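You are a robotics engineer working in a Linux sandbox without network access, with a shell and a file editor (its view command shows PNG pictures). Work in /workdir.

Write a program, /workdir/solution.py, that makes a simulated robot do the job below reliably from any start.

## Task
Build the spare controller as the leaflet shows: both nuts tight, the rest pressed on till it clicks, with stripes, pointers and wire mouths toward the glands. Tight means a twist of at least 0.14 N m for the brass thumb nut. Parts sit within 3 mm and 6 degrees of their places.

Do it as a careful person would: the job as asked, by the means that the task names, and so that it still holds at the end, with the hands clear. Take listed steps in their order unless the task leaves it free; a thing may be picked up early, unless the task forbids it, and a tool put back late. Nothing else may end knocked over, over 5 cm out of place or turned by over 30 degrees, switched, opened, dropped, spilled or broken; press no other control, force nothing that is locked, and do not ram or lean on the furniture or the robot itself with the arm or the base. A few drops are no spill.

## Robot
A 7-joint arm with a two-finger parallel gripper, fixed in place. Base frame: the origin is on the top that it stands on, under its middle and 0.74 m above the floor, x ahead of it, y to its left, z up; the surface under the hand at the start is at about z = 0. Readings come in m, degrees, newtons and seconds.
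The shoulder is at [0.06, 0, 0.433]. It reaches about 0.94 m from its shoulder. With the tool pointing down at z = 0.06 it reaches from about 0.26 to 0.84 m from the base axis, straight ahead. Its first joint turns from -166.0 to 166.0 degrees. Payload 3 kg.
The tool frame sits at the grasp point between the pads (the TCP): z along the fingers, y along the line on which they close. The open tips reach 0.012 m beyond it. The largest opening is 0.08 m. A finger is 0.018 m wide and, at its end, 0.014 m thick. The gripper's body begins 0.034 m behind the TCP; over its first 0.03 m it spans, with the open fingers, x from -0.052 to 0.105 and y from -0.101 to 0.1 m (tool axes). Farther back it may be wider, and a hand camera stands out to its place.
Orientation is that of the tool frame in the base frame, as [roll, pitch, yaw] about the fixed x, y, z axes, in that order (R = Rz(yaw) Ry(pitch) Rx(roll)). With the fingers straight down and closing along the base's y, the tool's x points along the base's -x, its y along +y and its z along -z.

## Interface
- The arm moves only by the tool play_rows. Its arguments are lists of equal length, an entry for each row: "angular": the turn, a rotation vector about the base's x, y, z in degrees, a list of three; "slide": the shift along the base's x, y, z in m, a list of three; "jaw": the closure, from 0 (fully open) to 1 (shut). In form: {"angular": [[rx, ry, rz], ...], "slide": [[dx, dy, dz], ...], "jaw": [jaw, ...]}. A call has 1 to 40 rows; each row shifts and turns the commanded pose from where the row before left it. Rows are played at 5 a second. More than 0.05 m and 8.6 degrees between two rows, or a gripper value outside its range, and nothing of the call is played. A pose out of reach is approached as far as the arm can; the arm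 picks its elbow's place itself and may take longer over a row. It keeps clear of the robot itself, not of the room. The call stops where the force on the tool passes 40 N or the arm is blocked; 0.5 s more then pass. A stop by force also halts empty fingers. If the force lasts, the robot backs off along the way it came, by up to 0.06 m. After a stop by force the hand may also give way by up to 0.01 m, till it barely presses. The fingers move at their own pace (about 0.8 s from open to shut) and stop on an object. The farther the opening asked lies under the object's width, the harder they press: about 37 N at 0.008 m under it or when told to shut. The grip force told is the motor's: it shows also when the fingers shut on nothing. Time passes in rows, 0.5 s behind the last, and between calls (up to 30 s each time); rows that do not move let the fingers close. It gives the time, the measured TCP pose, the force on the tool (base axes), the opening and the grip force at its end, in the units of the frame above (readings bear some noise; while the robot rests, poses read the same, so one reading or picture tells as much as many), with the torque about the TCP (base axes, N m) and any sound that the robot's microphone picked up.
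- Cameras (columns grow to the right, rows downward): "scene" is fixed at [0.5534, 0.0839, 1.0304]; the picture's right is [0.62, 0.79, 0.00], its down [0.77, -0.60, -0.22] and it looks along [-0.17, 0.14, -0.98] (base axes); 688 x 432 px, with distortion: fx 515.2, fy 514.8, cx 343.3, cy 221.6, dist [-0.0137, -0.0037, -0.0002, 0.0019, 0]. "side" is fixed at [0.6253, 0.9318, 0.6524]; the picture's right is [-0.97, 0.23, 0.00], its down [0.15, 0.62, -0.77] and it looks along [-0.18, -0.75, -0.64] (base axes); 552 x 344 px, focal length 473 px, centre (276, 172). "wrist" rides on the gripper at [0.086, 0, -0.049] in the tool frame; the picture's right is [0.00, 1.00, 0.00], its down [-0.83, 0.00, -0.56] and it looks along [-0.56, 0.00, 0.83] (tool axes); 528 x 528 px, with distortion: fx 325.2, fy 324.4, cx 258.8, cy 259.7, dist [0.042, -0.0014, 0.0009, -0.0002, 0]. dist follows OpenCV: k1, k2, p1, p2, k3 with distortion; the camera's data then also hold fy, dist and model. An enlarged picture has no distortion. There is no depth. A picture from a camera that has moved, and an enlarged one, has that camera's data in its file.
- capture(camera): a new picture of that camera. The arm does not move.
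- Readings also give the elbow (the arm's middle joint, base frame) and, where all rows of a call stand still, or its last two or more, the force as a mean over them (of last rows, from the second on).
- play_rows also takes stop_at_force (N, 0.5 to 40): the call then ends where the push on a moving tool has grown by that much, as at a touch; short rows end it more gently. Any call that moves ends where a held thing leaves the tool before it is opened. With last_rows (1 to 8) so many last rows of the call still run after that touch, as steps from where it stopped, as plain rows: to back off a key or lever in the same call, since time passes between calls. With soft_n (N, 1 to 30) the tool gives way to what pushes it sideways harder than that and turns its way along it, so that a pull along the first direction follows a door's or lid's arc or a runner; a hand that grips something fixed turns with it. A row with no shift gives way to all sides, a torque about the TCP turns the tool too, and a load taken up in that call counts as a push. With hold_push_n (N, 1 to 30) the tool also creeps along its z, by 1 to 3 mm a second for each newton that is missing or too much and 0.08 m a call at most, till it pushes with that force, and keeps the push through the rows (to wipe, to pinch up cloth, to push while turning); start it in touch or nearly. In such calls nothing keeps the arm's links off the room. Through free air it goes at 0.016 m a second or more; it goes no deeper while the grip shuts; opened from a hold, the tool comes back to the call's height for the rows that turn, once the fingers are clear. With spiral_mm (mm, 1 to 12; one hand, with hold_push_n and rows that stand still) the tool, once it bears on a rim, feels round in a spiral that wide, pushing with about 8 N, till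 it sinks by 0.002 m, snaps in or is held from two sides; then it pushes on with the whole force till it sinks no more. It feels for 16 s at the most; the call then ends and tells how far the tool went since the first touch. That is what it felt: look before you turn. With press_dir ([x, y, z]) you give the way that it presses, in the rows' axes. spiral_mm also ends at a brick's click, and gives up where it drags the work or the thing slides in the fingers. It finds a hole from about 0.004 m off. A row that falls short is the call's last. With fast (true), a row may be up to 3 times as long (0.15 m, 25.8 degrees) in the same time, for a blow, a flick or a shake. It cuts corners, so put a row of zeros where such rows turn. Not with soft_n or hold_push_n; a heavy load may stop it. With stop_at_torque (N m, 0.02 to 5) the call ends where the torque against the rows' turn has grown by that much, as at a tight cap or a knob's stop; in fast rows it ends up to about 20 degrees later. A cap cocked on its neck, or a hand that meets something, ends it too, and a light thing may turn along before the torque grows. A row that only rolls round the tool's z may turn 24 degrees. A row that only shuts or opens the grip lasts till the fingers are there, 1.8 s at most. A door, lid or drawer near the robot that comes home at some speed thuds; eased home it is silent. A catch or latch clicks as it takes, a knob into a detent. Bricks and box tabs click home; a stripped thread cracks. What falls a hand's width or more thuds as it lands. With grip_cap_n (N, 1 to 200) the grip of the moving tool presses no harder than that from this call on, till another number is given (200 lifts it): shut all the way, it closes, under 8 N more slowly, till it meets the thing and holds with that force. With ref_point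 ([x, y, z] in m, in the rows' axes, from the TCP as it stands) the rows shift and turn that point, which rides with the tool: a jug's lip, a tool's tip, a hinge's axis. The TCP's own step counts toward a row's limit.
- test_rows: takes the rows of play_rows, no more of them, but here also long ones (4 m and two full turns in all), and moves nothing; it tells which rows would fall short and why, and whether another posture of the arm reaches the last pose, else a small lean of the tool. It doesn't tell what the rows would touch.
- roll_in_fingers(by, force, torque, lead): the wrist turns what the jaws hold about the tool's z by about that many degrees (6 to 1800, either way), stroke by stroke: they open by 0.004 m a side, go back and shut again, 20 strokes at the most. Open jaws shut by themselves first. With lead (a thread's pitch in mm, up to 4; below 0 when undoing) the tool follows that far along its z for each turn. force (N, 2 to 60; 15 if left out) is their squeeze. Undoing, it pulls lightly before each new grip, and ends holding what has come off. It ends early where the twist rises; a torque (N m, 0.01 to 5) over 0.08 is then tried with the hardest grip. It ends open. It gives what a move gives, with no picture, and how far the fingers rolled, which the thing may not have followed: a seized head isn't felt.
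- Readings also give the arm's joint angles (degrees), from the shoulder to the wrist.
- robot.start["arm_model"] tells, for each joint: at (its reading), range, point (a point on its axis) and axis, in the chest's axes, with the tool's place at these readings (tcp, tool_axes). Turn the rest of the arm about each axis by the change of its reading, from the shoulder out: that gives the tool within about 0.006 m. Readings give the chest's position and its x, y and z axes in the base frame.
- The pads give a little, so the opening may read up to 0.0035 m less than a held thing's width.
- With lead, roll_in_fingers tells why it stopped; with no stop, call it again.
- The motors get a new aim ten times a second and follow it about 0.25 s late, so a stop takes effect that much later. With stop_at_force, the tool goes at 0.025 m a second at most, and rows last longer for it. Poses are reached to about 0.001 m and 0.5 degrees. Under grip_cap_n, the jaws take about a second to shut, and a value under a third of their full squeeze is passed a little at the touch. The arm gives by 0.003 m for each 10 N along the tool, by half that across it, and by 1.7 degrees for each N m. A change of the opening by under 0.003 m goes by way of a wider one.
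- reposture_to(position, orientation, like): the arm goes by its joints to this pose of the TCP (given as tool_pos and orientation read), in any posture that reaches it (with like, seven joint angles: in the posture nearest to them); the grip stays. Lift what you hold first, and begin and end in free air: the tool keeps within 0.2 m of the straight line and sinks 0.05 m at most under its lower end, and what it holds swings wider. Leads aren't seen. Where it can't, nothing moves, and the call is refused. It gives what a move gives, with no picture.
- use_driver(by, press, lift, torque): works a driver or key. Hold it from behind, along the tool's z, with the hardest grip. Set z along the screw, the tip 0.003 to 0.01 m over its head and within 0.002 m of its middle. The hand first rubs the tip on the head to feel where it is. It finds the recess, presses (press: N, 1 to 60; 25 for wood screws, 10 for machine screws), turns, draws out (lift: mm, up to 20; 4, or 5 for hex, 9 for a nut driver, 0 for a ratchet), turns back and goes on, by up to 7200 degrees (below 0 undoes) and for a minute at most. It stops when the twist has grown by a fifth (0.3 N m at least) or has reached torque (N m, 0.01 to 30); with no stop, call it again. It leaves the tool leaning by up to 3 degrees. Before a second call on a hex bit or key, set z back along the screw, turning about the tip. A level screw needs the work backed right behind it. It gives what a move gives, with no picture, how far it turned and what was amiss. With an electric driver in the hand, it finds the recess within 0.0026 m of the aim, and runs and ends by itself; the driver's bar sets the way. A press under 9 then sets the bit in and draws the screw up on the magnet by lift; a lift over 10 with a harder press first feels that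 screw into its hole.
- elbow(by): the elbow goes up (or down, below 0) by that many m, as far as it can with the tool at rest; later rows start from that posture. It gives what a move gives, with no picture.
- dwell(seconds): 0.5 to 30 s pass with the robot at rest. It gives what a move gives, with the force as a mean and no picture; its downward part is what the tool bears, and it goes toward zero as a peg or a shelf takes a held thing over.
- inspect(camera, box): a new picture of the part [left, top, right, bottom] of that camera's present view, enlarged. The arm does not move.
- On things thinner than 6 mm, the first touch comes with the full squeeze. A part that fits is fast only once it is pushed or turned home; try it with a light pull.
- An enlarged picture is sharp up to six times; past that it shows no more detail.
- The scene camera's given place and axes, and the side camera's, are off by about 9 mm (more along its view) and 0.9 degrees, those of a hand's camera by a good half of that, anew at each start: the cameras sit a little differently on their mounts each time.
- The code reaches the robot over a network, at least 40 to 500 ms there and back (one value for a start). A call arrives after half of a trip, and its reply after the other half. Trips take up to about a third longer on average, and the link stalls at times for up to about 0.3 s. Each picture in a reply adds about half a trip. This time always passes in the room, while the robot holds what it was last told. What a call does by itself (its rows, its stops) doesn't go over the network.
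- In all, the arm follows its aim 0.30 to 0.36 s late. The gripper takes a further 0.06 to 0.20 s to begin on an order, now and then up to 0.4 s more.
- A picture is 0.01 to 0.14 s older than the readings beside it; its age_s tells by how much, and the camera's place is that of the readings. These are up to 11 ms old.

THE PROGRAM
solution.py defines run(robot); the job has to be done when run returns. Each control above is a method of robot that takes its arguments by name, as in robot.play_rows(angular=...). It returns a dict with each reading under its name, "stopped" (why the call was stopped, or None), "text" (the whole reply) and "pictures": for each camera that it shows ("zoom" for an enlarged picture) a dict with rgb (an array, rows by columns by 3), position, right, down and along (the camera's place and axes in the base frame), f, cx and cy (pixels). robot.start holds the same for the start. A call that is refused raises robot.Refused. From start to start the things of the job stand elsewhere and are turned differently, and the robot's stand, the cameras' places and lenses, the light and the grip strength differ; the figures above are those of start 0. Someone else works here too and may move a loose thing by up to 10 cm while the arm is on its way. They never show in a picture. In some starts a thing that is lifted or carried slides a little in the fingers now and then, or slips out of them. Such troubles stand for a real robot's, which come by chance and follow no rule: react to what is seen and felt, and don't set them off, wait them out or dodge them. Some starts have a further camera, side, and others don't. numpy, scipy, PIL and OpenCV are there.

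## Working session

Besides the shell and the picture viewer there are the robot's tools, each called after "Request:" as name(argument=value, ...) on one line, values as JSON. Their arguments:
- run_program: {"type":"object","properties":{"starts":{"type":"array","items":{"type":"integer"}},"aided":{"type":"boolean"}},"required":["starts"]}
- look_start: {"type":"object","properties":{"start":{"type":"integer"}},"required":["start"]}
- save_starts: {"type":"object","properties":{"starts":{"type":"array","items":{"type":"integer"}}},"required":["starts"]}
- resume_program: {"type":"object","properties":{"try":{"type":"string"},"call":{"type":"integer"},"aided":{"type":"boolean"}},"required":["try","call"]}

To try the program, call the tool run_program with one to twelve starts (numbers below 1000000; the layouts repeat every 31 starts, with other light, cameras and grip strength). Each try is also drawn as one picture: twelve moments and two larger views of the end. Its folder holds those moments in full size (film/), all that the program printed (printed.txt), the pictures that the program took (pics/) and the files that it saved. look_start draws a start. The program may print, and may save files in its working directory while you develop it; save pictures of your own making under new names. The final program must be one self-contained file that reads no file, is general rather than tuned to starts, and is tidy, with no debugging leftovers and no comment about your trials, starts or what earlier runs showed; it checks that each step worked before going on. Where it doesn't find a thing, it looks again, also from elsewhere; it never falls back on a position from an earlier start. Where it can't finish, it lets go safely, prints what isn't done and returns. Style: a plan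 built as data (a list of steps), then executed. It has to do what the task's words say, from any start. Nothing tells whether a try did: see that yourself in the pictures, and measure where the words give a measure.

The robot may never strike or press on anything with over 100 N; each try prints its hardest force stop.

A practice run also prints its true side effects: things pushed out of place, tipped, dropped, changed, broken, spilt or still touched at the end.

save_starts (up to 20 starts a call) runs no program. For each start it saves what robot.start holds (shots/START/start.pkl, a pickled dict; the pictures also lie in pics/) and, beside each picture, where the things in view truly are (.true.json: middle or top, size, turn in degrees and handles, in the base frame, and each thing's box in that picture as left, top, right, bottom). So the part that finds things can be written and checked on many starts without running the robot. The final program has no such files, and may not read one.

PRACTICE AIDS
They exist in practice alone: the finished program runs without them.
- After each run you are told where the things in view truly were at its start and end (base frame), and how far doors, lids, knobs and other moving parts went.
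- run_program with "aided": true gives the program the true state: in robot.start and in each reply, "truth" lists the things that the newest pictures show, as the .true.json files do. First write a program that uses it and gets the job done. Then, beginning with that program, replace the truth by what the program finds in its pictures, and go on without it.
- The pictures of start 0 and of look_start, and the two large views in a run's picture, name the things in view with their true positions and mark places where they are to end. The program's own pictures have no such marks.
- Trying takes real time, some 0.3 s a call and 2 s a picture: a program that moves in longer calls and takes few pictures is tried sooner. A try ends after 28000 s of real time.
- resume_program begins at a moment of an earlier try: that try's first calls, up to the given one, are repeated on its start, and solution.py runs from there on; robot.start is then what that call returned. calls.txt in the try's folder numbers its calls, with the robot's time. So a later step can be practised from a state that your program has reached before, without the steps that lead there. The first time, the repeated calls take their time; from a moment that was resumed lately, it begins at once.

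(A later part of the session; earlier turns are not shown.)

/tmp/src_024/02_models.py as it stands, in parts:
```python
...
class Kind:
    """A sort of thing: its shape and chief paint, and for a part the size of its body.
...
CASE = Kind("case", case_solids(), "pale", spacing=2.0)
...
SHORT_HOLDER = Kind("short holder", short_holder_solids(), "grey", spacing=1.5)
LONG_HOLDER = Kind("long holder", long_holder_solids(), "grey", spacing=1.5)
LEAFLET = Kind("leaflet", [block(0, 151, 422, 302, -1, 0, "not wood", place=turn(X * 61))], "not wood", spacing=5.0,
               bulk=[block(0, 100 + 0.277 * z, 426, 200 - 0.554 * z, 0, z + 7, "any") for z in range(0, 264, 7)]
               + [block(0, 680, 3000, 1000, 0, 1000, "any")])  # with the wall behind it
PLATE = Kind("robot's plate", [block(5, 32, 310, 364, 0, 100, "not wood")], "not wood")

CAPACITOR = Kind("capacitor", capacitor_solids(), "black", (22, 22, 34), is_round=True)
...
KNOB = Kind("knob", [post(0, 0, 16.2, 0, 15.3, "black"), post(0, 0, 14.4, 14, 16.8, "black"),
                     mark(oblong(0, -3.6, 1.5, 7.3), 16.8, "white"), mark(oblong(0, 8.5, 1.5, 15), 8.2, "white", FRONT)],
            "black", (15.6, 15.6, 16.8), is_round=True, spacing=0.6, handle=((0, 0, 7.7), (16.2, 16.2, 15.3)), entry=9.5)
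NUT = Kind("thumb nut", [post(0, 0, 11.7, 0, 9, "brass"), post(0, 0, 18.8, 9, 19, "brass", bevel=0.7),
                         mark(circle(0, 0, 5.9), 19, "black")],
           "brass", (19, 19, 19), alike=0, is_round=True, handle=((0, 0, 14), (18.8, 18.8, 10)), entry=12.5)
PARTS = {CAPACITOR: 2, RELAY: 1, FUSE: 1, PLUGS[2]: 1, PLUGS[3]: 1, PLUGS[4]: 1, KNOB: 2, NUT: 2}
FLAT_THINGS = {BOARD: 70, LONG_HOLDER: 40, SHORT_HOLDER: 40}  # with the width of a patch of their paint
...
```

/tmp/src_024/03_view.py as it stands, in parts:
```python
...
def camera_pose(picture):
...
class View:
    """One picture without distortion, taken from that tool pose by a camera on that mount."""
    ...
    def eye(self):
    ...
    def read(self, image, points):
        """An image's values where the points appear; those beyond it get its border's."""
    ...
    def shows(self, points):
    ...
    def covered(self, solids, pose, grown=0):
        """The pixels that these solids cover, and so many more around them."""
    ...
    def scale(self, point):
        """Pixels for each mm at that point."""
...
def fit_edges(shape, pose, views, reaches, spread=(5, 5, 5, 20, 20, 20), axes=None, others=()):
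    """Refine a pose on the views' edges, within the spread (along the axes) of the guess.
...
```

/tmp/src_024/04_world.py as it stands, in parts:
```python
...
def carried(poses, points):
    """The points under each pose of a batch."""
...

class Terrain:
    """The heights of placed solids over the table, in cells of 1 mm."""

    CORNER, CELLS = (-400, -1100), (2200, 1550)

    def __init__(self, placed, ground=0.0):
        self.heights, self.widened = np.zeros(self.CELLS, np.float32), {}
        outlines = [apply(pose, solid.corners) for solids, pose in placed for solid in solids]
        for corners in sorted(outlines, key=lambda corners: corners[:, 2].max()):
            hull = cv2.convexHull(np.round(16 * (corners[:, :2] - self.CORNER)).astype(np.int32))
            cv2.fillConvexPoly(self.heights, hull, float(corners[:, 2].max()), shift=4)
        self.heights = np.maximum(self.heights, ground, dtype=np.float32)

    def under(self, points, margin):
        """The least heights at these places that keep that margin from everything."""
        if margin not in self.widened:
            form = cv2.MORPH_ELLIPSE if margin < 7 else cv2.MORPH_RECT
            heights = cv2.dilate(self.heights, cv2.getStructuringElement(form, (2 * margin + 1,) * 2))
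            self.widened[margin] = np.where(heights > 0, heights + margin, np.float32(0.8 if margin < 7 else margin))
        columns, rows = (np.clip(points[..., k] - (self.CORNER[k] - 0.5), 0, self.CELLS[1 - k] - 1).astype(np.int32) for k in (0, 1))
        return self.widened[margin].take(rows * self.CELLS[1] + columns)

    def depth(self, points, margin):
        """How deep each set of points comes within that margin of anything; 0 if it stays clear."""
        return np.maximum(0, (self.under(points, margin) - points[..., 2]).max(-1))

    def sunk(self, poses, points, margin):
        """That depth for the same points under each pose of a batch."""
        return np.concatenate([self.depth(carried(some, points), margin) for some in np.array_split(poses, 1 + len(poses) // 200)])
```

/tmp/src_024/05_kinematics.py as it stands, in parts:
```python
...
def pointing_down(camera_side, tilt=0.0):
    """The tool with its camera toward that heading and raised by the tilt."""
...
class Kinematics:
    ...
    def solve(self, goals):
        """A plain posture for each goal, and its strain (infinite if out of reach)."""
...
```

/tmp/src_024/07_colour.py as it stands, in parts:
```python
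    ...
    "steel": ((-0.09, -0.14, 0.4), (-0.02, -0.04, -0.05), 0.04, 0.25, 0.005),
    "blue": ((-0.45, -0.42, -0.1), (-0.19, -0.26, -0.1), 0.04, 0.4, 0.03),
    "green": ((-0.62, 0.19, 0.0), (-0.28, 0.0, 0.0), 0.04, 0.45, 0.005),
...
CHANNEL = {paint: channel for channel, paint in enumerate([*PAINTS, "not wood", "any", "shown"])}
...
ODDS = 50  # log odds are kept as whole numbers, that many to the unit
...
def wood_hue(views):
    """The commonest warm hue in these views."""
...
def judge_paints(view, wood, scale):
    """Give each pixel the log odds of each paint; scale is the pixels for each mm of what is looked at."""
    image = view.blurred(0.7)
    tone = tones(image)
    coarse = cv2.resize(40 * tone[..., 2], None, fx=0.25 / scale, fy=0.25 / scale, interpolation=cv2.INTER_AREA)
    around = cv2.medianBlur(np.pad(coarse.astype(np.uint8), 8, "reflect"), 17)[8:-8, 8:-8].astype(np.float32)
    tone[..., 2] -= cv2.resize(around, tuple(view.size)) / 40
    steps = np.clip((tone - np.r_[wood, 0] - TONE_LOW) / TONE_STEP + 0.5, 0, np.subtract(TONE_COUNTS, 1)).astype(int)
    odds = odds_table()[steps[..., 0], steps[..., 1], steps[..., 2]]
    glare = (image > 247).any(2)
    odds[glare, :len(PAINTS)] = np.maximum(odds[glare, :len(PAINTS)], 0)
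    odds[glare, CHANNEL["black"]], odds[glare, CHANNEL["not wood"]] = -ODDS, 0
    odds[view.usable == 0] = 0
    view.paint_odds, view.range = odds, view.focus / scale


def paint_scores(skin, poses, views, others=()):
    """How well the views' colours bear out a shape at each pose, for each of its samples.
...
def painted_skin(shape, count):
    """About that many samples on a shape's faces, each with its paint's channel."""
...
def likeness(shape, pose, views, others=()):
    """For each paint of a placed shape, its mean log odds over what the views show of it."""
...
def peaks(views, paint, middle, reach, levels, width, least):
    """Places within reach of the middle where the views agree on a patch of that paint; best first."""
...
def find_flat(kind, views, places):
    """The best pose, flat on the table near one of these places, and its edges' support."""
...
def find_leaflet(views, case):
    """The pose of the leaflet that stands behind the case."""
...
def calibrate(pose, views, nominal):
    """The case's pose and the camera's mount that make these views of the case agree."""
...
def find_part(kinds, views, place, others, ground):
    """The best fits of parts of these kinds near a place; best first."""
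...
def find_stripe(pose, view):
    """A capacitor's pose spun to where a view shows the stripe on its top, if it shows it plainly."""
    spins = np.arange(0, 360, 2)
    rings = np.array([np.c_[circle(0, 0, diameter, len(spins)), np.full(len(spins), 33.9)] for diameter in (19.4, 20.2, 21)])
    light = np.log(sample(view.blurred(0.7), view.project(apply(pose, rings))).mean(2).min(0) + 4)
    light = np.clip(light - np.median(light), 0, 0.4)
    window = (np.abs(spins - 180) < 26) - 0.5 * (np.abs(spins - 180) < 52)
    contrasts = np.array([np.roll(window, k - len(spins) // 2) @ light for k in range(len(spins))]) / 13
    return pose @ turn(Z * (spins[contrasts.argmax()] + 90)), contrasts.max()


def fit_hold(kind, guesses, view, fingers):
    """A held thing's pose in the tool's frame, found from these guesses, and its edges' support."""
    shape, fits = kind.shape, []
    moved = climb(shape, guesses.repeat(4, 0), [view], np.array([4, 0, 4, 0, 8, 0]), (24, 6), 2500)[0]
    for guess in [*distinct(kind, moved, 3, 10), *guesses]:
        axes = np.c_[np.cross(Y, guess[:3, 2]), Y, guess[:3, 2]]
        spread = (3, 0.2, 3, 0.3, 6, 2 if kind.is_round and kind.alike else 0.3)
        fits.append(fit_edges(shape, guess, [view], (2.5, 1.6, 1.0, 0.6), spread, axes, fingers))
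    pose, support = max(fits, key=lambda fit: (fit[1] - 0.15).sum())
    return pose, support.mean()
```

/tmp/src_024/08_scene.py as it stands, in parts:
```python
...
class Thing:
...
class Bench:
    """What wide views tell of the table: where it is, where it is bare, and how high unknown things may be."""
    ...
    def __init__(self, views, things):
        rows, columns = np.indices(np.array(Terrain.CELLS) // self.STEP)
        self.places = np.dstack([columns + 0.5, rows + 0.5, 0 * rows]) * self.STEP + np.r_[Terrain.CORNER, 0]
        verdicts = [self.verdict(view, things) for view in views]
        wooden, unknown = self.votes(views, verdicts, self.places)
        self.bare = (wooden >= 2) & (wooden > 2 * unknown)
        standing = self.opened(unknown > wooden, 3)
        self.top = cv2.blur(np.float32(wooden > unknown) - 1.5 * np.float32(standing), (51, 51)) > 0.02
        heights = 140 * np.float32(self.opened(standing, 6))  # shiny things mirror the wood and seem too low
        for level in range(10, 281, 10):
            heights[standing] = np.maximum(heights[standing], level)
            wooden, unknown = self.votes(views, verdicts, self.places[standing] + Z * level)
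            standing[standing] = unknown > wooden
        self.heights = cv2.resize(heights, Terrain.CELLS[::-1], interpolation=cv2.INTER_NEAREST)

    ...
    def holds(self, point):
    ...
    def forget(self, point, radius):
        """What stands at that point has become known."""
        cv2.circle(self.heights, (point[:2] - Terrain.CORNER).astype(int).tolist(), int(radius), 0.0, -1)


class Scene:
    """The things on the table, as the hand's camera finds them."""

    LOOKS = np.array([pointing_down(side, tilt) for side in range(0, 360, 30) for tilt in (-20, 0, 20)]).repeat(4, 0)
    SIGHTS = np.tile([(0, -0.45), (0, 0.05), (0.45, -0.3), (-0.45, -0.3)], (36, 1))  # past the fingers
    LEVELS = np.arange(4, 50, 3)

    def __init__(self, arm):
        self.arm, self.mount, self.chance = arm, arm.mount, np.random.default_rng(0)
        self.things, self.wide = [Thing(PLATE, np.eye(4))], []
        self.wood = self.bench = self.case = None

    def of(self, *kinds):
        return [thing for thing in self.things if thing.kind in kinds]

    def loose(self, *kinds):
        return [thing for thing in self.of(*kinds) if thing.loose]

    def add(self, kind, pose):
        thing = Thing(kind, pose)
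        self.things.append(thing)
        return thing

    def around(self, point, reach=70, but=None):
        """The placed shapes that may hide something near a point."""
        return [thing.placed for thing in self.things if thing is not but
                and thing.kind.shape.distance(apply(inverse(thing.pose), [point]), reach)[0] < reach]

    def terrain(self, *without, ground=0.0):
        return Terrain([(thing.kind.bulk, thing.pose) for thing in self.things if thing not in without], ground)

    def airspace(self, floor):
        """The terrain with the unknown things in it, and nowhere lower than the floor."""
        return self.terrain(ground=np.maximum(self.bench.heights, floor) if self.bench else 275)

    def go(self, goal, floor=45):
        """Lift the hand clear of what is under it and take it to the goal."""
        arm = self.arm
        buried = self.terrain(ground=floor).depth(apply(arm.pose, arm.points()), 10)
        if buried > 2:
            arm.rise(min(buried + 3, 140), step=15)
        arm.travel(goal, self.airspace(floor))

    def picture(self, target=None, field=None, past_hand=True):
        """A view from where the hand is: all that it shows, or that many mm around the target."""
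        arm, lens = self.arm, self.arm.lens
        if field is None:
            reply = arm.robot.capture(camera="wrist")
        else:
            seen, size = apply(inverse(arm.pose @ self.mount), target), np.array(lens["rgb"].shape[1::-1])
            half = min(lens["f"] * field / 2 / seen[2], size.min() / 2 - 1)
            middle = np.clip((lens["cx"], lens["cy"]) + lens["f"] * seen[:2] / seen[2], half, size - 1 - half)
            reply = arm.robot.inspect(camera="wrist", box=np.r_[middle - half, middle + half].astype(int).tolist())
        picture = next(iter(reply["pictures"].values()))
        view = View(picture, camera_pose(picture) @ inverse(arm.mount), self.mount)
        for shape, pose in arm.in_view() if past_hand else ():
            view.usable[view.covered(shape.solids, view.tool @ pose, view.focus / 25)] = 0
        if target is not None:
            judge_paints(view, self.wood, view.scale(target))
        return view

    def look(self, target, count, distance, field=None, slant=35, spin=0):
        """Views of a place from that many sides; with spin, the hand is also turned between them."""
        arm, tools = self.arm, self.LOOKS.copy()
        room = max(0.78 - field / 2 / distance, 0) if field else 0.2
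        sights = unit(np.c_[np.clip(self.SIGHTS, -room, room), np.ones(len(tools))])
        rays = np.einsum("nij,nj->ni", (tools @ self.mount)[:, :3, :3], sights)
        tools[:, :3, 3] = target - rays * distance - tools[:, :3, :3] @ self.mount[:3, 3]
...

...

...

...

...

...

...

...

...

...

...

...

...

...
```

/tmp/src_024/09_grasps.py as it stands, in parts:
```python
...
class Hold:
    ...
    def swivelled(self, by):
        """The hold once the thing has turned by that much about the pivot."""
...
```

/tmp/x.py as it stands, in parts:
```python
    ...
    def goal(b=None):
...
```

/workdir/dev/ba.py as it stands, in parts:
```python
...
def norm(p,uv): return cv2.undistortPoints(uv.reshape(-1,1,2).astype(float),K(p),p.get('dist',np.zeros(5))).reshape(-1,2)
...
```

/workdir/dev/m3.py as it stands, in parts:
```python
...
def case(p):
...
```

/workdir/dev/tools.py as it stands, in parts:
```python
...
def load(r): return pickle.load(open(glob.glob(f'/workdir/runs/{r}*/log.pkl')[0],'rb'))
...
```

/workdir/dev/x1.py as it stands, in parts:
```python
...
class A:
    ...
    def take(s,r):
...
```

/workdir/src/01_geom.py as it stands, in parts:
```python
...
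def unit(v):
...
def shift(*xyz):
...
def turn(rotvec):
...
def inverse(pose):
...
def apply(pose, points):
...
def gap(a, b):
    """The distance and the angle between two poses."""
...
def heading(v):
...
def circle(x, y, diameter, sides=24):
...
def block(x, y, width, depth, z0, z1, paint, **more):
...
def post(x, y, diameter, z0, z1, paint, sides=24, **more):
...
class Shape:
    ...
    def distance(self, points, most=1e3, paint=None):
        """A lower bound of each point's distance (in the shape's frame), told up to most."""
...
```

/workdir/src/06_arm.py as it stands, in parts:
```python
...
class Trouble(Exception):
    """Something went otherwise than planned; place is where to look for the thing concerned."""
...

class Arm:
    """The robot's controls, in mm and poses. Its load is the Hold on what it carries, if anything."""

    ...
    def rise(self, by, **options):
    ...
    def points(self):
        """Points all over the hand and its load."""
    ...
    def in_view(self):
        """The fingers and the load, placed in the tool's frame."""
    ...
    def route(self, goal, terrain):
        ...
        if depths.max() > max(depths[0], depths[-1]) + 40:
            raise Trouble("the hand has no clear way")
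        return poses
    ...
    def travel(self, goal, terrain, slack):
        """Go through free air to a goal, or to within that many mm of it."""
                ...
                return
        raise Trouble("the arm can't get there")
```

View /tmp/p.png

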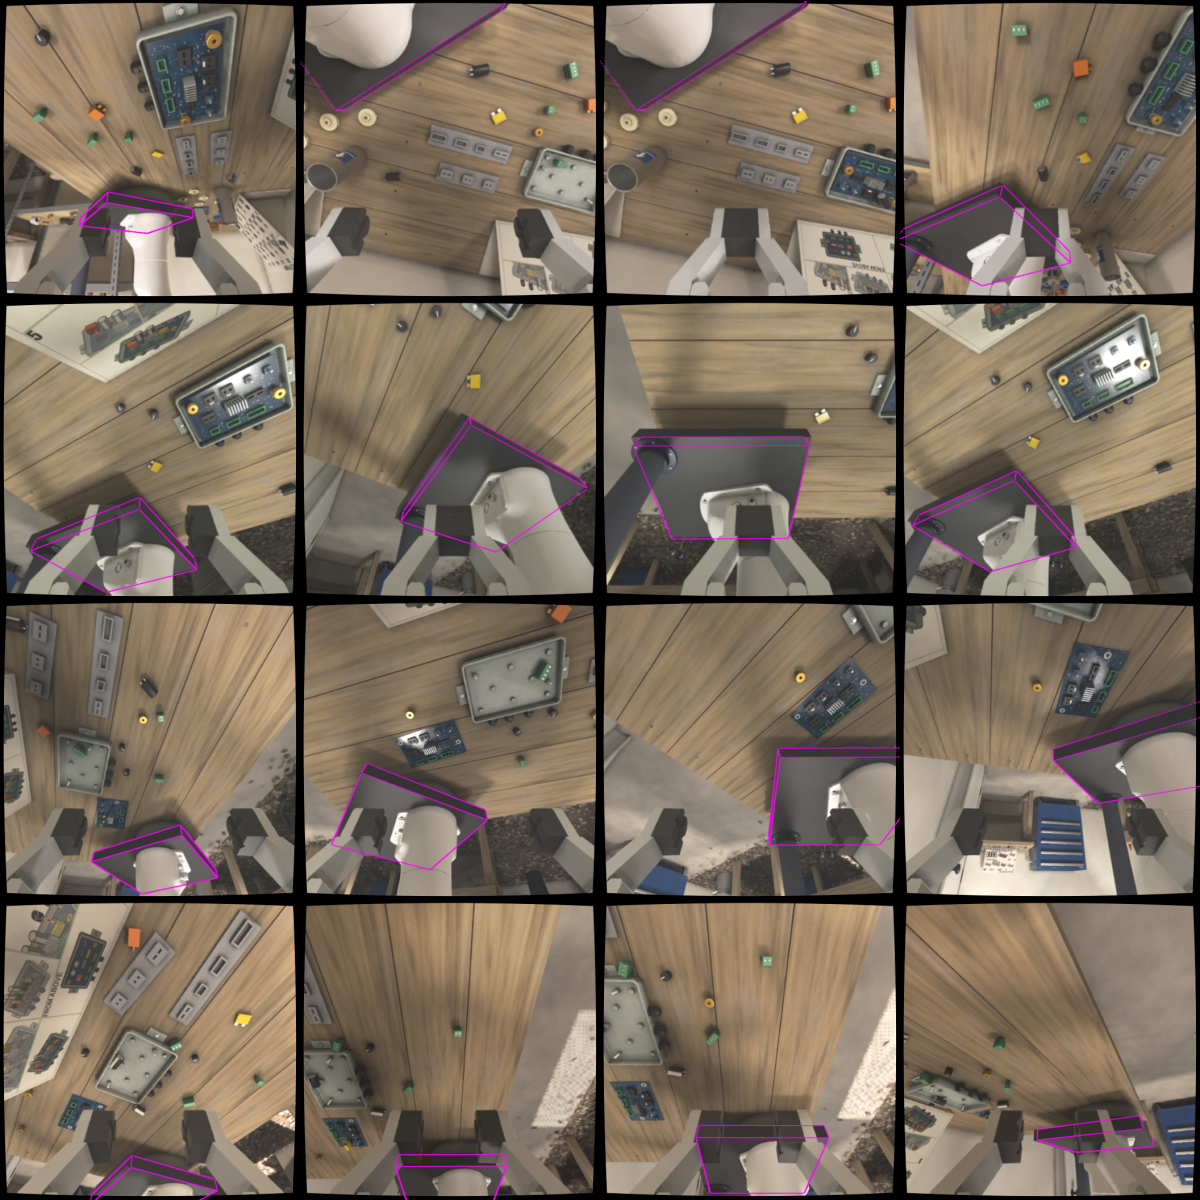

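```bash
cd /workdir; python3 - <<'EOF'
import re
def sub(f,a,b,n=1):
    s=open(f).read(); assert s.count(a)>=1,(f,a); open(f,'w').write(s.replace(a,b) if n==0 else s.replace(a,b,n))
sub('src/02_models.py','''PLATE = Kind("robot's plate", [block(5, 32, 310, 364, 0, 100, "not wood")], "not wood")''',
'''PLATE = Kind("robot's plate", [block(-26, 42.5, 346, 345, 68, 102, "not wood"), post(0, 0, 270, 0, 68, "not wood", 16)], "not wood")''')
s=open('src/04_world.py').read()
i=s.index('class Terrain:')
s=s[:i]+'''class Terrain:
    """The heights of placed solids over the table, in cells of 1 mm."""

    CORNER, CELLS = (-400, -1100), (2200, 1550)

    def __init__(self, placed, ground=0):
        self.heights = np.zeros(self.CELLS, np.int16)  # in tenths of a mm
        outlines = [apply(pose, solid.corners) for solids, pose in placed for solid in solids]
        for corners in sorted(outlines, key=lambda corners: corners[:, 2].max()):
            hull = cv2.convexHull(np.round(16 * (corners[:, :2] - self.CORNER)).astype(np.int32))
            cv2.fillConvexPoly(self.heights, hull, 10 * float(corners[:, 2].max()), shift=4)
        np.maximum(self.heights, 10 * np.int16(ground), out=self.heights)

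    def under(self, points, margin):
        """The least heights at these places that keep that margin from everything."""
        columns, rows = (np.clip(points[..., k] - (self.CORNER[k] - 0.5), 0, self.CELLS[1 - k] - 1).astype(np.int32) for k in (0, 1))
        if not rows.size:
            return np.zeros(rows.shape)
        top, left = max(0, rows.min() - margin), max(0, columns.min() - margin)
        window = self.heights[top:rows.max() + margin + 1, left:columns.max() + margin + 1]
        form = cv2.getStructuringElement(cv2.MORPH_ELLIPSE if margin < 7 else cv2.MORPH_RECT, (2 * margin + 1,) * 2)
        heights = cv2.dilate(window, form).take((rows - top) * window.shape[1] + columns - left) * np.float32(0.1)
        return heights + np.where((heights > 0) | (margin >= 7), np.float32(margin), np.float32(0.8))

    def depth(self, points, margin):
        """How deep each set of points comes within that margin of anything; 0 if it stays clear."""
        return np.maximum(0, (self.under(points, margin) - points[..., 2]).max(-1))

    def sunk(self, poses, points, margin):
        """That depth for the same points under each pose of a batch."""
        return np.concatenate([self.depth(carried(some, points), margin) for some in np.array_split(poses, 1 + len(poses) // 200)])
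'''
open('src/04_world.py','w').write(s)

sub('src/06_arm.py','''class Arm:
''','''class Unreachable(Trouble):
    """The hand can't be brought to a pose."""


class Arm:
''')
sub('src/06_arm.py','raise Trouble("the hand has no clear way")','raise Unreachable("the hand has no clear way")')
sub('src/06_arm.py','raise Trouble("the arm can\'t get there")','raise Unreachable("the arm can\'t get there")')

sub('src/07_colour.py','''    coarse = cv2.resize(40 * tone[..., 2], None,''','''    on_board = (tone[..., 0] < wood[0] - 0.17) & (tone[..., 1] < wood[1] - 0.21)  # which is darker than the wood
    coarse = cv2.resize(40 * (tone[..., 2] + np.float32(0.6) * on_board), None,''')
sub('src/07_colour.py','''"blue": ((-0.45, -0.42, -0.1), (-0.19, -0.26, -0.1), 0.04, 0.4, 0.03),''','''"blue": ((-0.45, -0.42, -0.55), (-0.19, -0.26, -0.25), 0.04, 0.4, 0.03),''')
sub('src/07_colour.py','''    return pose @ turn(Z * (spins[contrasts.argmax()] + 90)), contrasts.max()
''','''    best = (contrasts - 0.015 * np.sin(np.radians(spins))).argmax()
    return pose @ turn(Z * (spins[best] + 90)) if contrasts[best] > 0.06 else pose
''')
sub('src/07_colour.py','''def fit_hold(''','''def fit_seated(kind, seat, views, others):
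    """A thing's pose at a seat, spun as its marks show, and its edges' support."""
    spins = np.array([seat @ turn(Z * spin) for spin in range(0, kind.alike or 1, 10 if kind.is_round else 180)])
    fits, skin = [], painted_skin(kind.shape, 5000)
    pose = fit_edges(kind.shape, seat, views, (3, 2), (2, 2, 3, 2, 2, 1), others=others)[0]
    scores = paint_scores(skin, pose @ inverse(seat) @ spins, views, others).sum(1)
    for best in sorted({0, scores.argmax()}):
        fits.append(fit_edges(kind.shape, pose @ inverse(seat) @ spins[best], views, (2, 1.3, 0.9), (2, 2, 3, 3, 3, 5), others=others))
    pose, support = fits[-1] if fits[-1][1].mean() > 1.02 * fits[0][1].mean() else fits[0]
    return pose, support.mean()


def fit_hold(''')

s=open('src/08_scene.py').read()
a=s.index('class Scene:')
s=s[:a].replace("self.heights = cv2.resize(heights, Terrain.CELLS[::-1], interpolation=cv2.INTER_NEAREST)","self.heights = cv2.resize(np.int16(heights), Terrain.CELLS[::-1], interpolation=cv2.INTER_NEAREST)").replace("int(radius), 0.0, -1)","int(radius), 0, -1)")+'''class Scene:
    """The things on the table, as the hand's camera finds them."""

    LOOKS = np.array([pointing_down(side, tilt) for side in range(0, 360, 30) for tilt in (-20, 0, 20)]).repeat(4, 0)
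    SIGHTS = np.tile([(0, -0.45), (0, 0.05), (0.45, -0.3), (-0.45, -0.3)], (36, 1))  # past the fingers
    LEVELS = np.arange(4, 50, 3)

    def __init__(self, arm):
        self.arm, self.mount, self.chance = arm, arm.mount, np.random.default_rng(0)
        self.things, self.futile = [Thing(PLATE, np.eye(4))], []
        self.wood = self.bench = self.case = None

    def of(self, *kinds):
        return [thing for thing in self.things if thing.kind in kinds]

    def loose(self, *kinds):
        return [thing for thing in self.of(*kinds) if thing.loose]

    def add(self, kind, pose):
        thing = Thing(kind, pose)
        self.things.append(thing)
        return thing

    def lose(self, thing):
        self.things.remove(thing)
        raise Trouble(f"the {thing.kind.name} isn't where it was expected", thing.centre)

    def around(self, point, reach=70, but=None):
        """The placed shapes that may hide something near a point."""
        return [thing.placed for thing in self.things if thing is not but
                and thing.kind.shape.distance(apply(inverse(thing.pose), [point]), reach)[0] < reach]

    def terrain(self, *without, ground=0):
        return Terrain([(thing.kind.bulk, thing.pose) for thing in self.things if thing not in without], ground)

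    def airspace(self, floor):
        """The terrain with the unknown things in it, and nowhere lower than the floor."""
        return self.terrain(ground=np.maximum(self.bench.heights, floor) if self.bench else 275)

    def go(self, goal, floor=45, slack=6):
        """Lift the hand clear of what is under it and take it to the goal."""
        arm = self.arm
        buried = self.terrain(ground=floor).depth(apply(arm.pose, arm.points()), 10)
        if buried > 2:
            arm.rise(min(buried + 3, 140), step=20)
        arm.travel(goal, self.airspace(floor), slack)

    def picture(self, target=None, field=None, past_hand=True):
        """A view from where the hand is: all that it shows, or that many mm around the target."""
        arm, lens = self.arm, self.arm.lens
        if field is None:
            reply = arm.robot.capture(camera="wrist")
        else:
            seen, size = apply(inverse(arm.pose @ self.mount), target), np.array(lens["rgb"].shape[1::-1])
            half = min(lens["f"] * field / 2 / seen[2], size.min() / 2 - 1)
            middle = np.clip((lens["cx"], lens["cy"]) + lens["f"] * seen[:2] / seen[2], half, size - 1 - half)
            reply = arm.robot.inspect(camera="wrist", box=np.r_[middle - half, middle + half].astype(int).tolist())
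        picture = next(iter(reply["pictures"].values()))
        view = View(picture, camera_pose(picture) @ inverse(arm.mount), self.mount)
        for shape, pose in arm.in_view() if past_hand else ():
            view.usable[view.covered(shape.solids, view.tool @ pose, view.focus / 25)] = 0
        if target is not None:
            judge_paints(view, self.wood, view.scale(target))
        return view

    def looks(self, target, distance, field=None, slant=35, spin=0):
        """Views of a place from one side after another; with spin, the hand is also turned between them."""
        arm, tools = self.arm, self.LOOKS.copy()
        room = max(0.78 - field / 2 / distance, 0) if field else 0.2
        sights = unit(np.c_[np.clip(self.SIGHTS, -room, room), np.ones(len(tools))])
        rays = np.einsum("nij,nj->ni", (tools @ self.mount)[:, :3, :3], sights)
        tools[:, :3, 3] = target - rays * distance - tools[:, :3, :3] @ self.mount[:3, 3]
        joints, costs = arm.kinematics.solve(tools)
        costs += self.airspace(130).sunk(tools, arm.points(), 10)
        near = [part for part in self.of(*PARTS) if np.linalg.norm(part.centre - target) < 12]
        line = target - rays[:, None] * np.arange(8, distance, 3)[:, None]
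        costs += np.minimum(self.terrain(*near).depth(line, 0), 15) / 3
        costs += np.abs(np.degrees(np.arccos(-rays[:, 2])) - slant) / 10 + 0.5 * self.chance.random(len(tools))
        while costs.min() < 40:
            best = (costs + np.minimum(np.abs(joints - arm.joints).max(1) / 30, 6)).argmin()
            apart = np.degrees(np.arccos(np.clip(rays @ rays[best], -1, 1)))
            costs += np.maximum(0, 1.65 * slant - apart) / 6 + spin * np.maximum(0, tools[:, :3, 0] @ tools[best, :3, 0])
            costs[best] = np.inf
            with contextlib.suppress(Unreachable):
                self.go(tools[best], 130, 25)
                yield self.picture(target, field)

    def look(self, count, *arguments, **options):
        return list(itertools.islice(self.looks(*arguments, **options), count))

    def survey(self):
        """Wide views from high up, all round the arm's reach."""
        views, along = [], unit(np.array([110 + 60 * self.chance.random(), 0, -480]))
        bearings = np.linspace(-87.5, 87.5, 8) + self.chance.uniform(-6, 6)
        for bearing in bearings[::1 if heading(self.arm.pose[:3, 3]) < 0 else -1]:
            right, camera = unit(np.cross(-Y * np.sign(bearing), along)), shift(400, 0, 480)
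            camera[:3, :3] = np.c_[right, np.cross(along, right), along]
            with contextlib.suppress(Unreachable):
                self.go(turn(Z * bearing) @ camera @ inverse(self.mount), slack=25)
                views.append(self.picture())
        self.wood = wood_hue(views) if self.wood is None else self.wood
        for view in views:
            judge_paints(view, self.wood, view.focus / 480)
        return views

    def survey_site(self):
        """Wide views of the table around the case."""
        targets = apply(self.case.pose, [(x, -60, 0) for x in (-300, -60, 180, 420)])
        targets = sorted(targets, key=lambda target: np.linalg.norm(target - self.arm.pose[:3, 3]))
        return [view for target in targets for view in self.look(2, target, 450, slant=20)]

    @staticmethod
    def claim(views, things):
        """Keep what known things cover from being taken for something new."""
        for view, thing in itertools.product(views, things):
            solids, grown = thing.kind.shape.solids, view.focus / view.range
            if thing.kind in (LEAFLET, PLATE):
                view.paint_odds[view.covered(solids, thing.pose, 3 * grown)] = 0
            for paint in ("black", "green", "yellow", "brass", "orange", "grey"):
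                own = [solid for solid in solids if solid.paint == paint or (solid.paint, paint) == ("any", "black")]
                if own:
                    odds = view.paint_odds[..., CHANNEL[paint]]
                    np.minimum(odds, -ODDS // 5, out=odds, where=view.covered(own, thing.pose, grown))

    def find_case(self):
        """Find the case and the leaflet, learn from the case how the camera sits on the hand, and return the views."""
        self.things, self.bench, self.case = self.of(PLATE), None, None
        wide = self.survey()
        places = [place for _, place in peaks(wide, "pale", (300, 0), 700, [10], 80, 0.5)]
        pose, support = find_flat(CASE, wide, places[:12])
        if support > 0.05:
            self.case, leaflet = self.add(CASE, pose), self.add(LEAFLET, find_leaflet(wide, pose))
            wide += self.survey_site()
            self.bench = Bench(wide, self.things)
            close = self.look(4, self.case.centre, 300, 300, spin=3)
            showing = [view for view in wide if view.shows(pose[:3, 3])]
            pose, mount, support = calibrate(pose, close + showing[:4], self.arm.mount)
            if support > 0.12 and likeness(CASE.shape, pose, close)["black"] > 0:
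                self.case.pose, self.mount = pose, mount
                for view in wide + close:
                    view.pose = view.tool @ mount
                leaflet.pose = find_leaflet(wide + close, pose)
                return wide + close
        self.case = None
        raise Trouble("the case wasn't found")

    def find_lying(self, kind, views, middle, reach):
        """Add a flat thing that these views show on the table, if they do."""
        found = peaks(views, kind.paint, middle, reach, [4], FLAT_THINGS[kind], -0.3)
        pose, support = find_flat(kind, views, [place for _, place in found if self.bench.holds(place)][:8])
        if support > 0.16 and all(gap(pose, thing.pose)[0] > 40 for thing in self.of(*FLAT_THINGS)):
            self.claim(views, [self.add(kind, pose)])

    def study_flat(self, thing):
        """Look closely at a flat thing on the table and correct its pose."""
        pose, support = find_flat(thing.kind, self.look(3, thing.centre, 270, 250), [thing.centre])
        if support < 0.16:
            self.lose(thing)
        thing.pose = pose

    def study(self, place, paint):
        """Look closely at a place and add the loose part of that paint that lies there, if there is one."""
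        views, found = [], []
        for view, least in zip(itertools.islice(self.looks(place, 250, 130), 3), (-0.05, 0.15, 0.3)):
            views.append(view)
            self.claim([view], self.things)
            found = peaks(views, paint, place, 36, self.LEVELS, 12, least)
            if not found:
                break
        if len(views) < 2 or not found:
            return None
        place = max(found, key=lambda peak: peak[0] - np.linalg.norm(peak[1][:2] - place[:2]) / 30)[1]
        ground = self.terrain(*self.of(PLATE)).under(place + np.c_[circle(0, 0, 18, 12), np.zeros(12)], 0).min()
        others = self.around(place)
        fits = find_part([kind for kind in PARTS if kind.paint == paint], views, place, others, ground * (ground > 1))
        if not fits or fits[0].support < 0.2 or likeness(fits[0].kind.shape, fits[0].pose, views, others)[paint] < 0.5:
            return None
        part = Thing(fits[0].kind, fits[0].pose)
        if any(thing.kind.shape.distance(apply(inverse(thing.pose), [part.centre]), paint=paint)[0] < 2
               or thing.kind in (SHORT_HOLDER, LONG_HOLDER, CASE) and thing.holds(part.centre, 2)
               for thing in self.things if thing not in self.loose(*PARTS)):
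            return None
        twins = [thing for thing in self.loose(*PARTS) if np.linalg.norm(thing.centre - part.centre) < 8]
        self.things = [thing for thing in self.things if thing not in twins] + [part]
        self.bench.forget(part.centre, part.kind.shape.radius + 12)
        return part

    def lacking(self):
        """The kinds of which fewer are known than there are."""
        known = [thing.kind for thing in self.things] + [self.arm.load and self.arm.load.kind]
        return [kind for kind in (*FLAT_THINGS, *PARTS) if known.count(kind) < PARTS.get(kind, 1)]

    def pursue(self, kind, views, middle, reach):
        """Study the likeliest places in these views until all parts of a kind are known."""
        def visits(place, earlier):
            return sum(paint == kind.paint and np.linalg.norm(place[:2] - other[:2]) < 20 for paint, other in earlier)

        def doubt(strength, place):
            return max(0, np.linalg.norm(place - self.case.centre) - 350) / 200 + 0.5 * visits(place, self.futile) - strength

        misses = []
        while kind in self.lacking() and len(misses) < 4:
            found = sorted(peaks(views, kind.paint, middle, reach, self.LEVELS[::3], 12, 0.1), key=lambda peak: doubt(*peak))
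            places = [place for _, place in found
                      if self.bench.holds(place) and 150 < np.hypot(*place[:2]) < 960 and not visits(place, misses)]
            if not places:
                break
            known, part = len(self.things), self.study(places[0], kind.paint)
            self.claim(views, [part] if part else [])
            if len(self.things) == known:
                misses.append((kind.paint, places[0]))
        self.futile += misses

    def renew(self, views, middle, reach):
        """Forget the loose things that these wide views show to be gone, and seek what is lacking round the middle."""
        for thing in self.loose(*PARTS, *FLAT_THINGS):
            showing, others = [view for view in views if view.shows(thing.centre)], self.around(thing.centre, but=thing)
            if len(showing) > 1 and likeness(thing.kind.shape, thing.pose, showing, others)[thing.kind.paint] < 0:
                self.things.remove(thing)
        self.claim(views, self.things)
        for kind in self.lacking():
            if kind in FLAT_THINGS:
                self.find_lying(kind, views, middle, reach)
        for kind in self.lacking():
            if kind in PARTS:
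                self.pursue(kind, views, middle, reach)

    def search_round(self, place):
        self.renew(self.look(3, place * (1, 1, 0), 380, slant=25), place, 260)

    def search_table(self):
        self.renew(self.survey() + self.survey_site(), self.case.centre, 750)

    def take_stock(self):
        """Find the case, the board, the holders and the parts."""
        views = self.find_case()
        self.renew(views, self.case.centre, 750)
        if self.lacking():
            self.search_table()
        self.bench = Bench(views, self.things)

    def confirm(self, thing):
        """Check a thing's pose on a view from where the hand is, unless it is hidden there, and follow it a little."""
        shape, others = thing.kind.shape, self.around(thing.centre, but=thing)
        view = self.picture(thing.centre, 2 * shape.radius + 25)
        pose, support = fit_edges(shape, thing.pose, [view], (2.5, 1.5, 1), np.array([1, 1, 1e-3, 1e-3, 1e-3, 2]), others=others)
        if len(support) * shape.spacing > 50:
            if support.mean() < 0.15 or likeness(shape, pose, [view], others)[thing.kind.paint] < 0.2:
                self.lose(thing)
            thing.pose = pose

    def measure_hold(self):
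        """The load's pose in the fingers, as a view of it shows, and its edges' support."""
        hold = self.arm.load
        kind, shape, fingers = hold.kind, hold.kind.shape, self.arm.in_view()[:2]
        view = self.picture(apply(self.arm.pose @ hold.pose, shape.middle), 2 * shape.radius + 20, past_hand=False)
        view.pose = self.mount
        fits = [fit_hold(kind, hold.pose[None], view, fingers)]
        if fits[0][1] < 0.3 and kind in PARTS:
            turned = hold.swivelled(hold.lean - np.arange(-15, 106, 15)).pose
            guesses = np.concatenate([shift(x, 0, z) @ turned for x, z in ((0, 0), (3, 2), (-2, -3))])
            fits.append(fit_hold(kind, guesses, view, fingers))
        pose, support = max(fits, key=lambda fit: fit[1])
        return find_stripe(pose, view) if kind is CAPACITOR else pose, support
'''
s=s.replace('''        if any(thing.kind.shape.distance(apply(inverse(thing.pose), [part.centre]), paint=paint)[0] < 2
               or thing.kind in (SHORT_HOLDER, LONG_HOLDER, CASE) and thing.holds(part.centre, 2)
               for thing in self.things if thing not in self.loose(*PARTS)):
''','''        depths = [thing.kind.shape.distance(apply(inverse(thing.pose), [part.centre]))[0]
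                  for thing in self.things if thing not in self.loose(*PARTS)]
        if min(depths) < (-3 if part.kind in (KNOB, NUT) and self.on_axis(part) else 2):
''')
open('src/08_scene.py','w').write(s)
EOF
```

```text
(no output)
```

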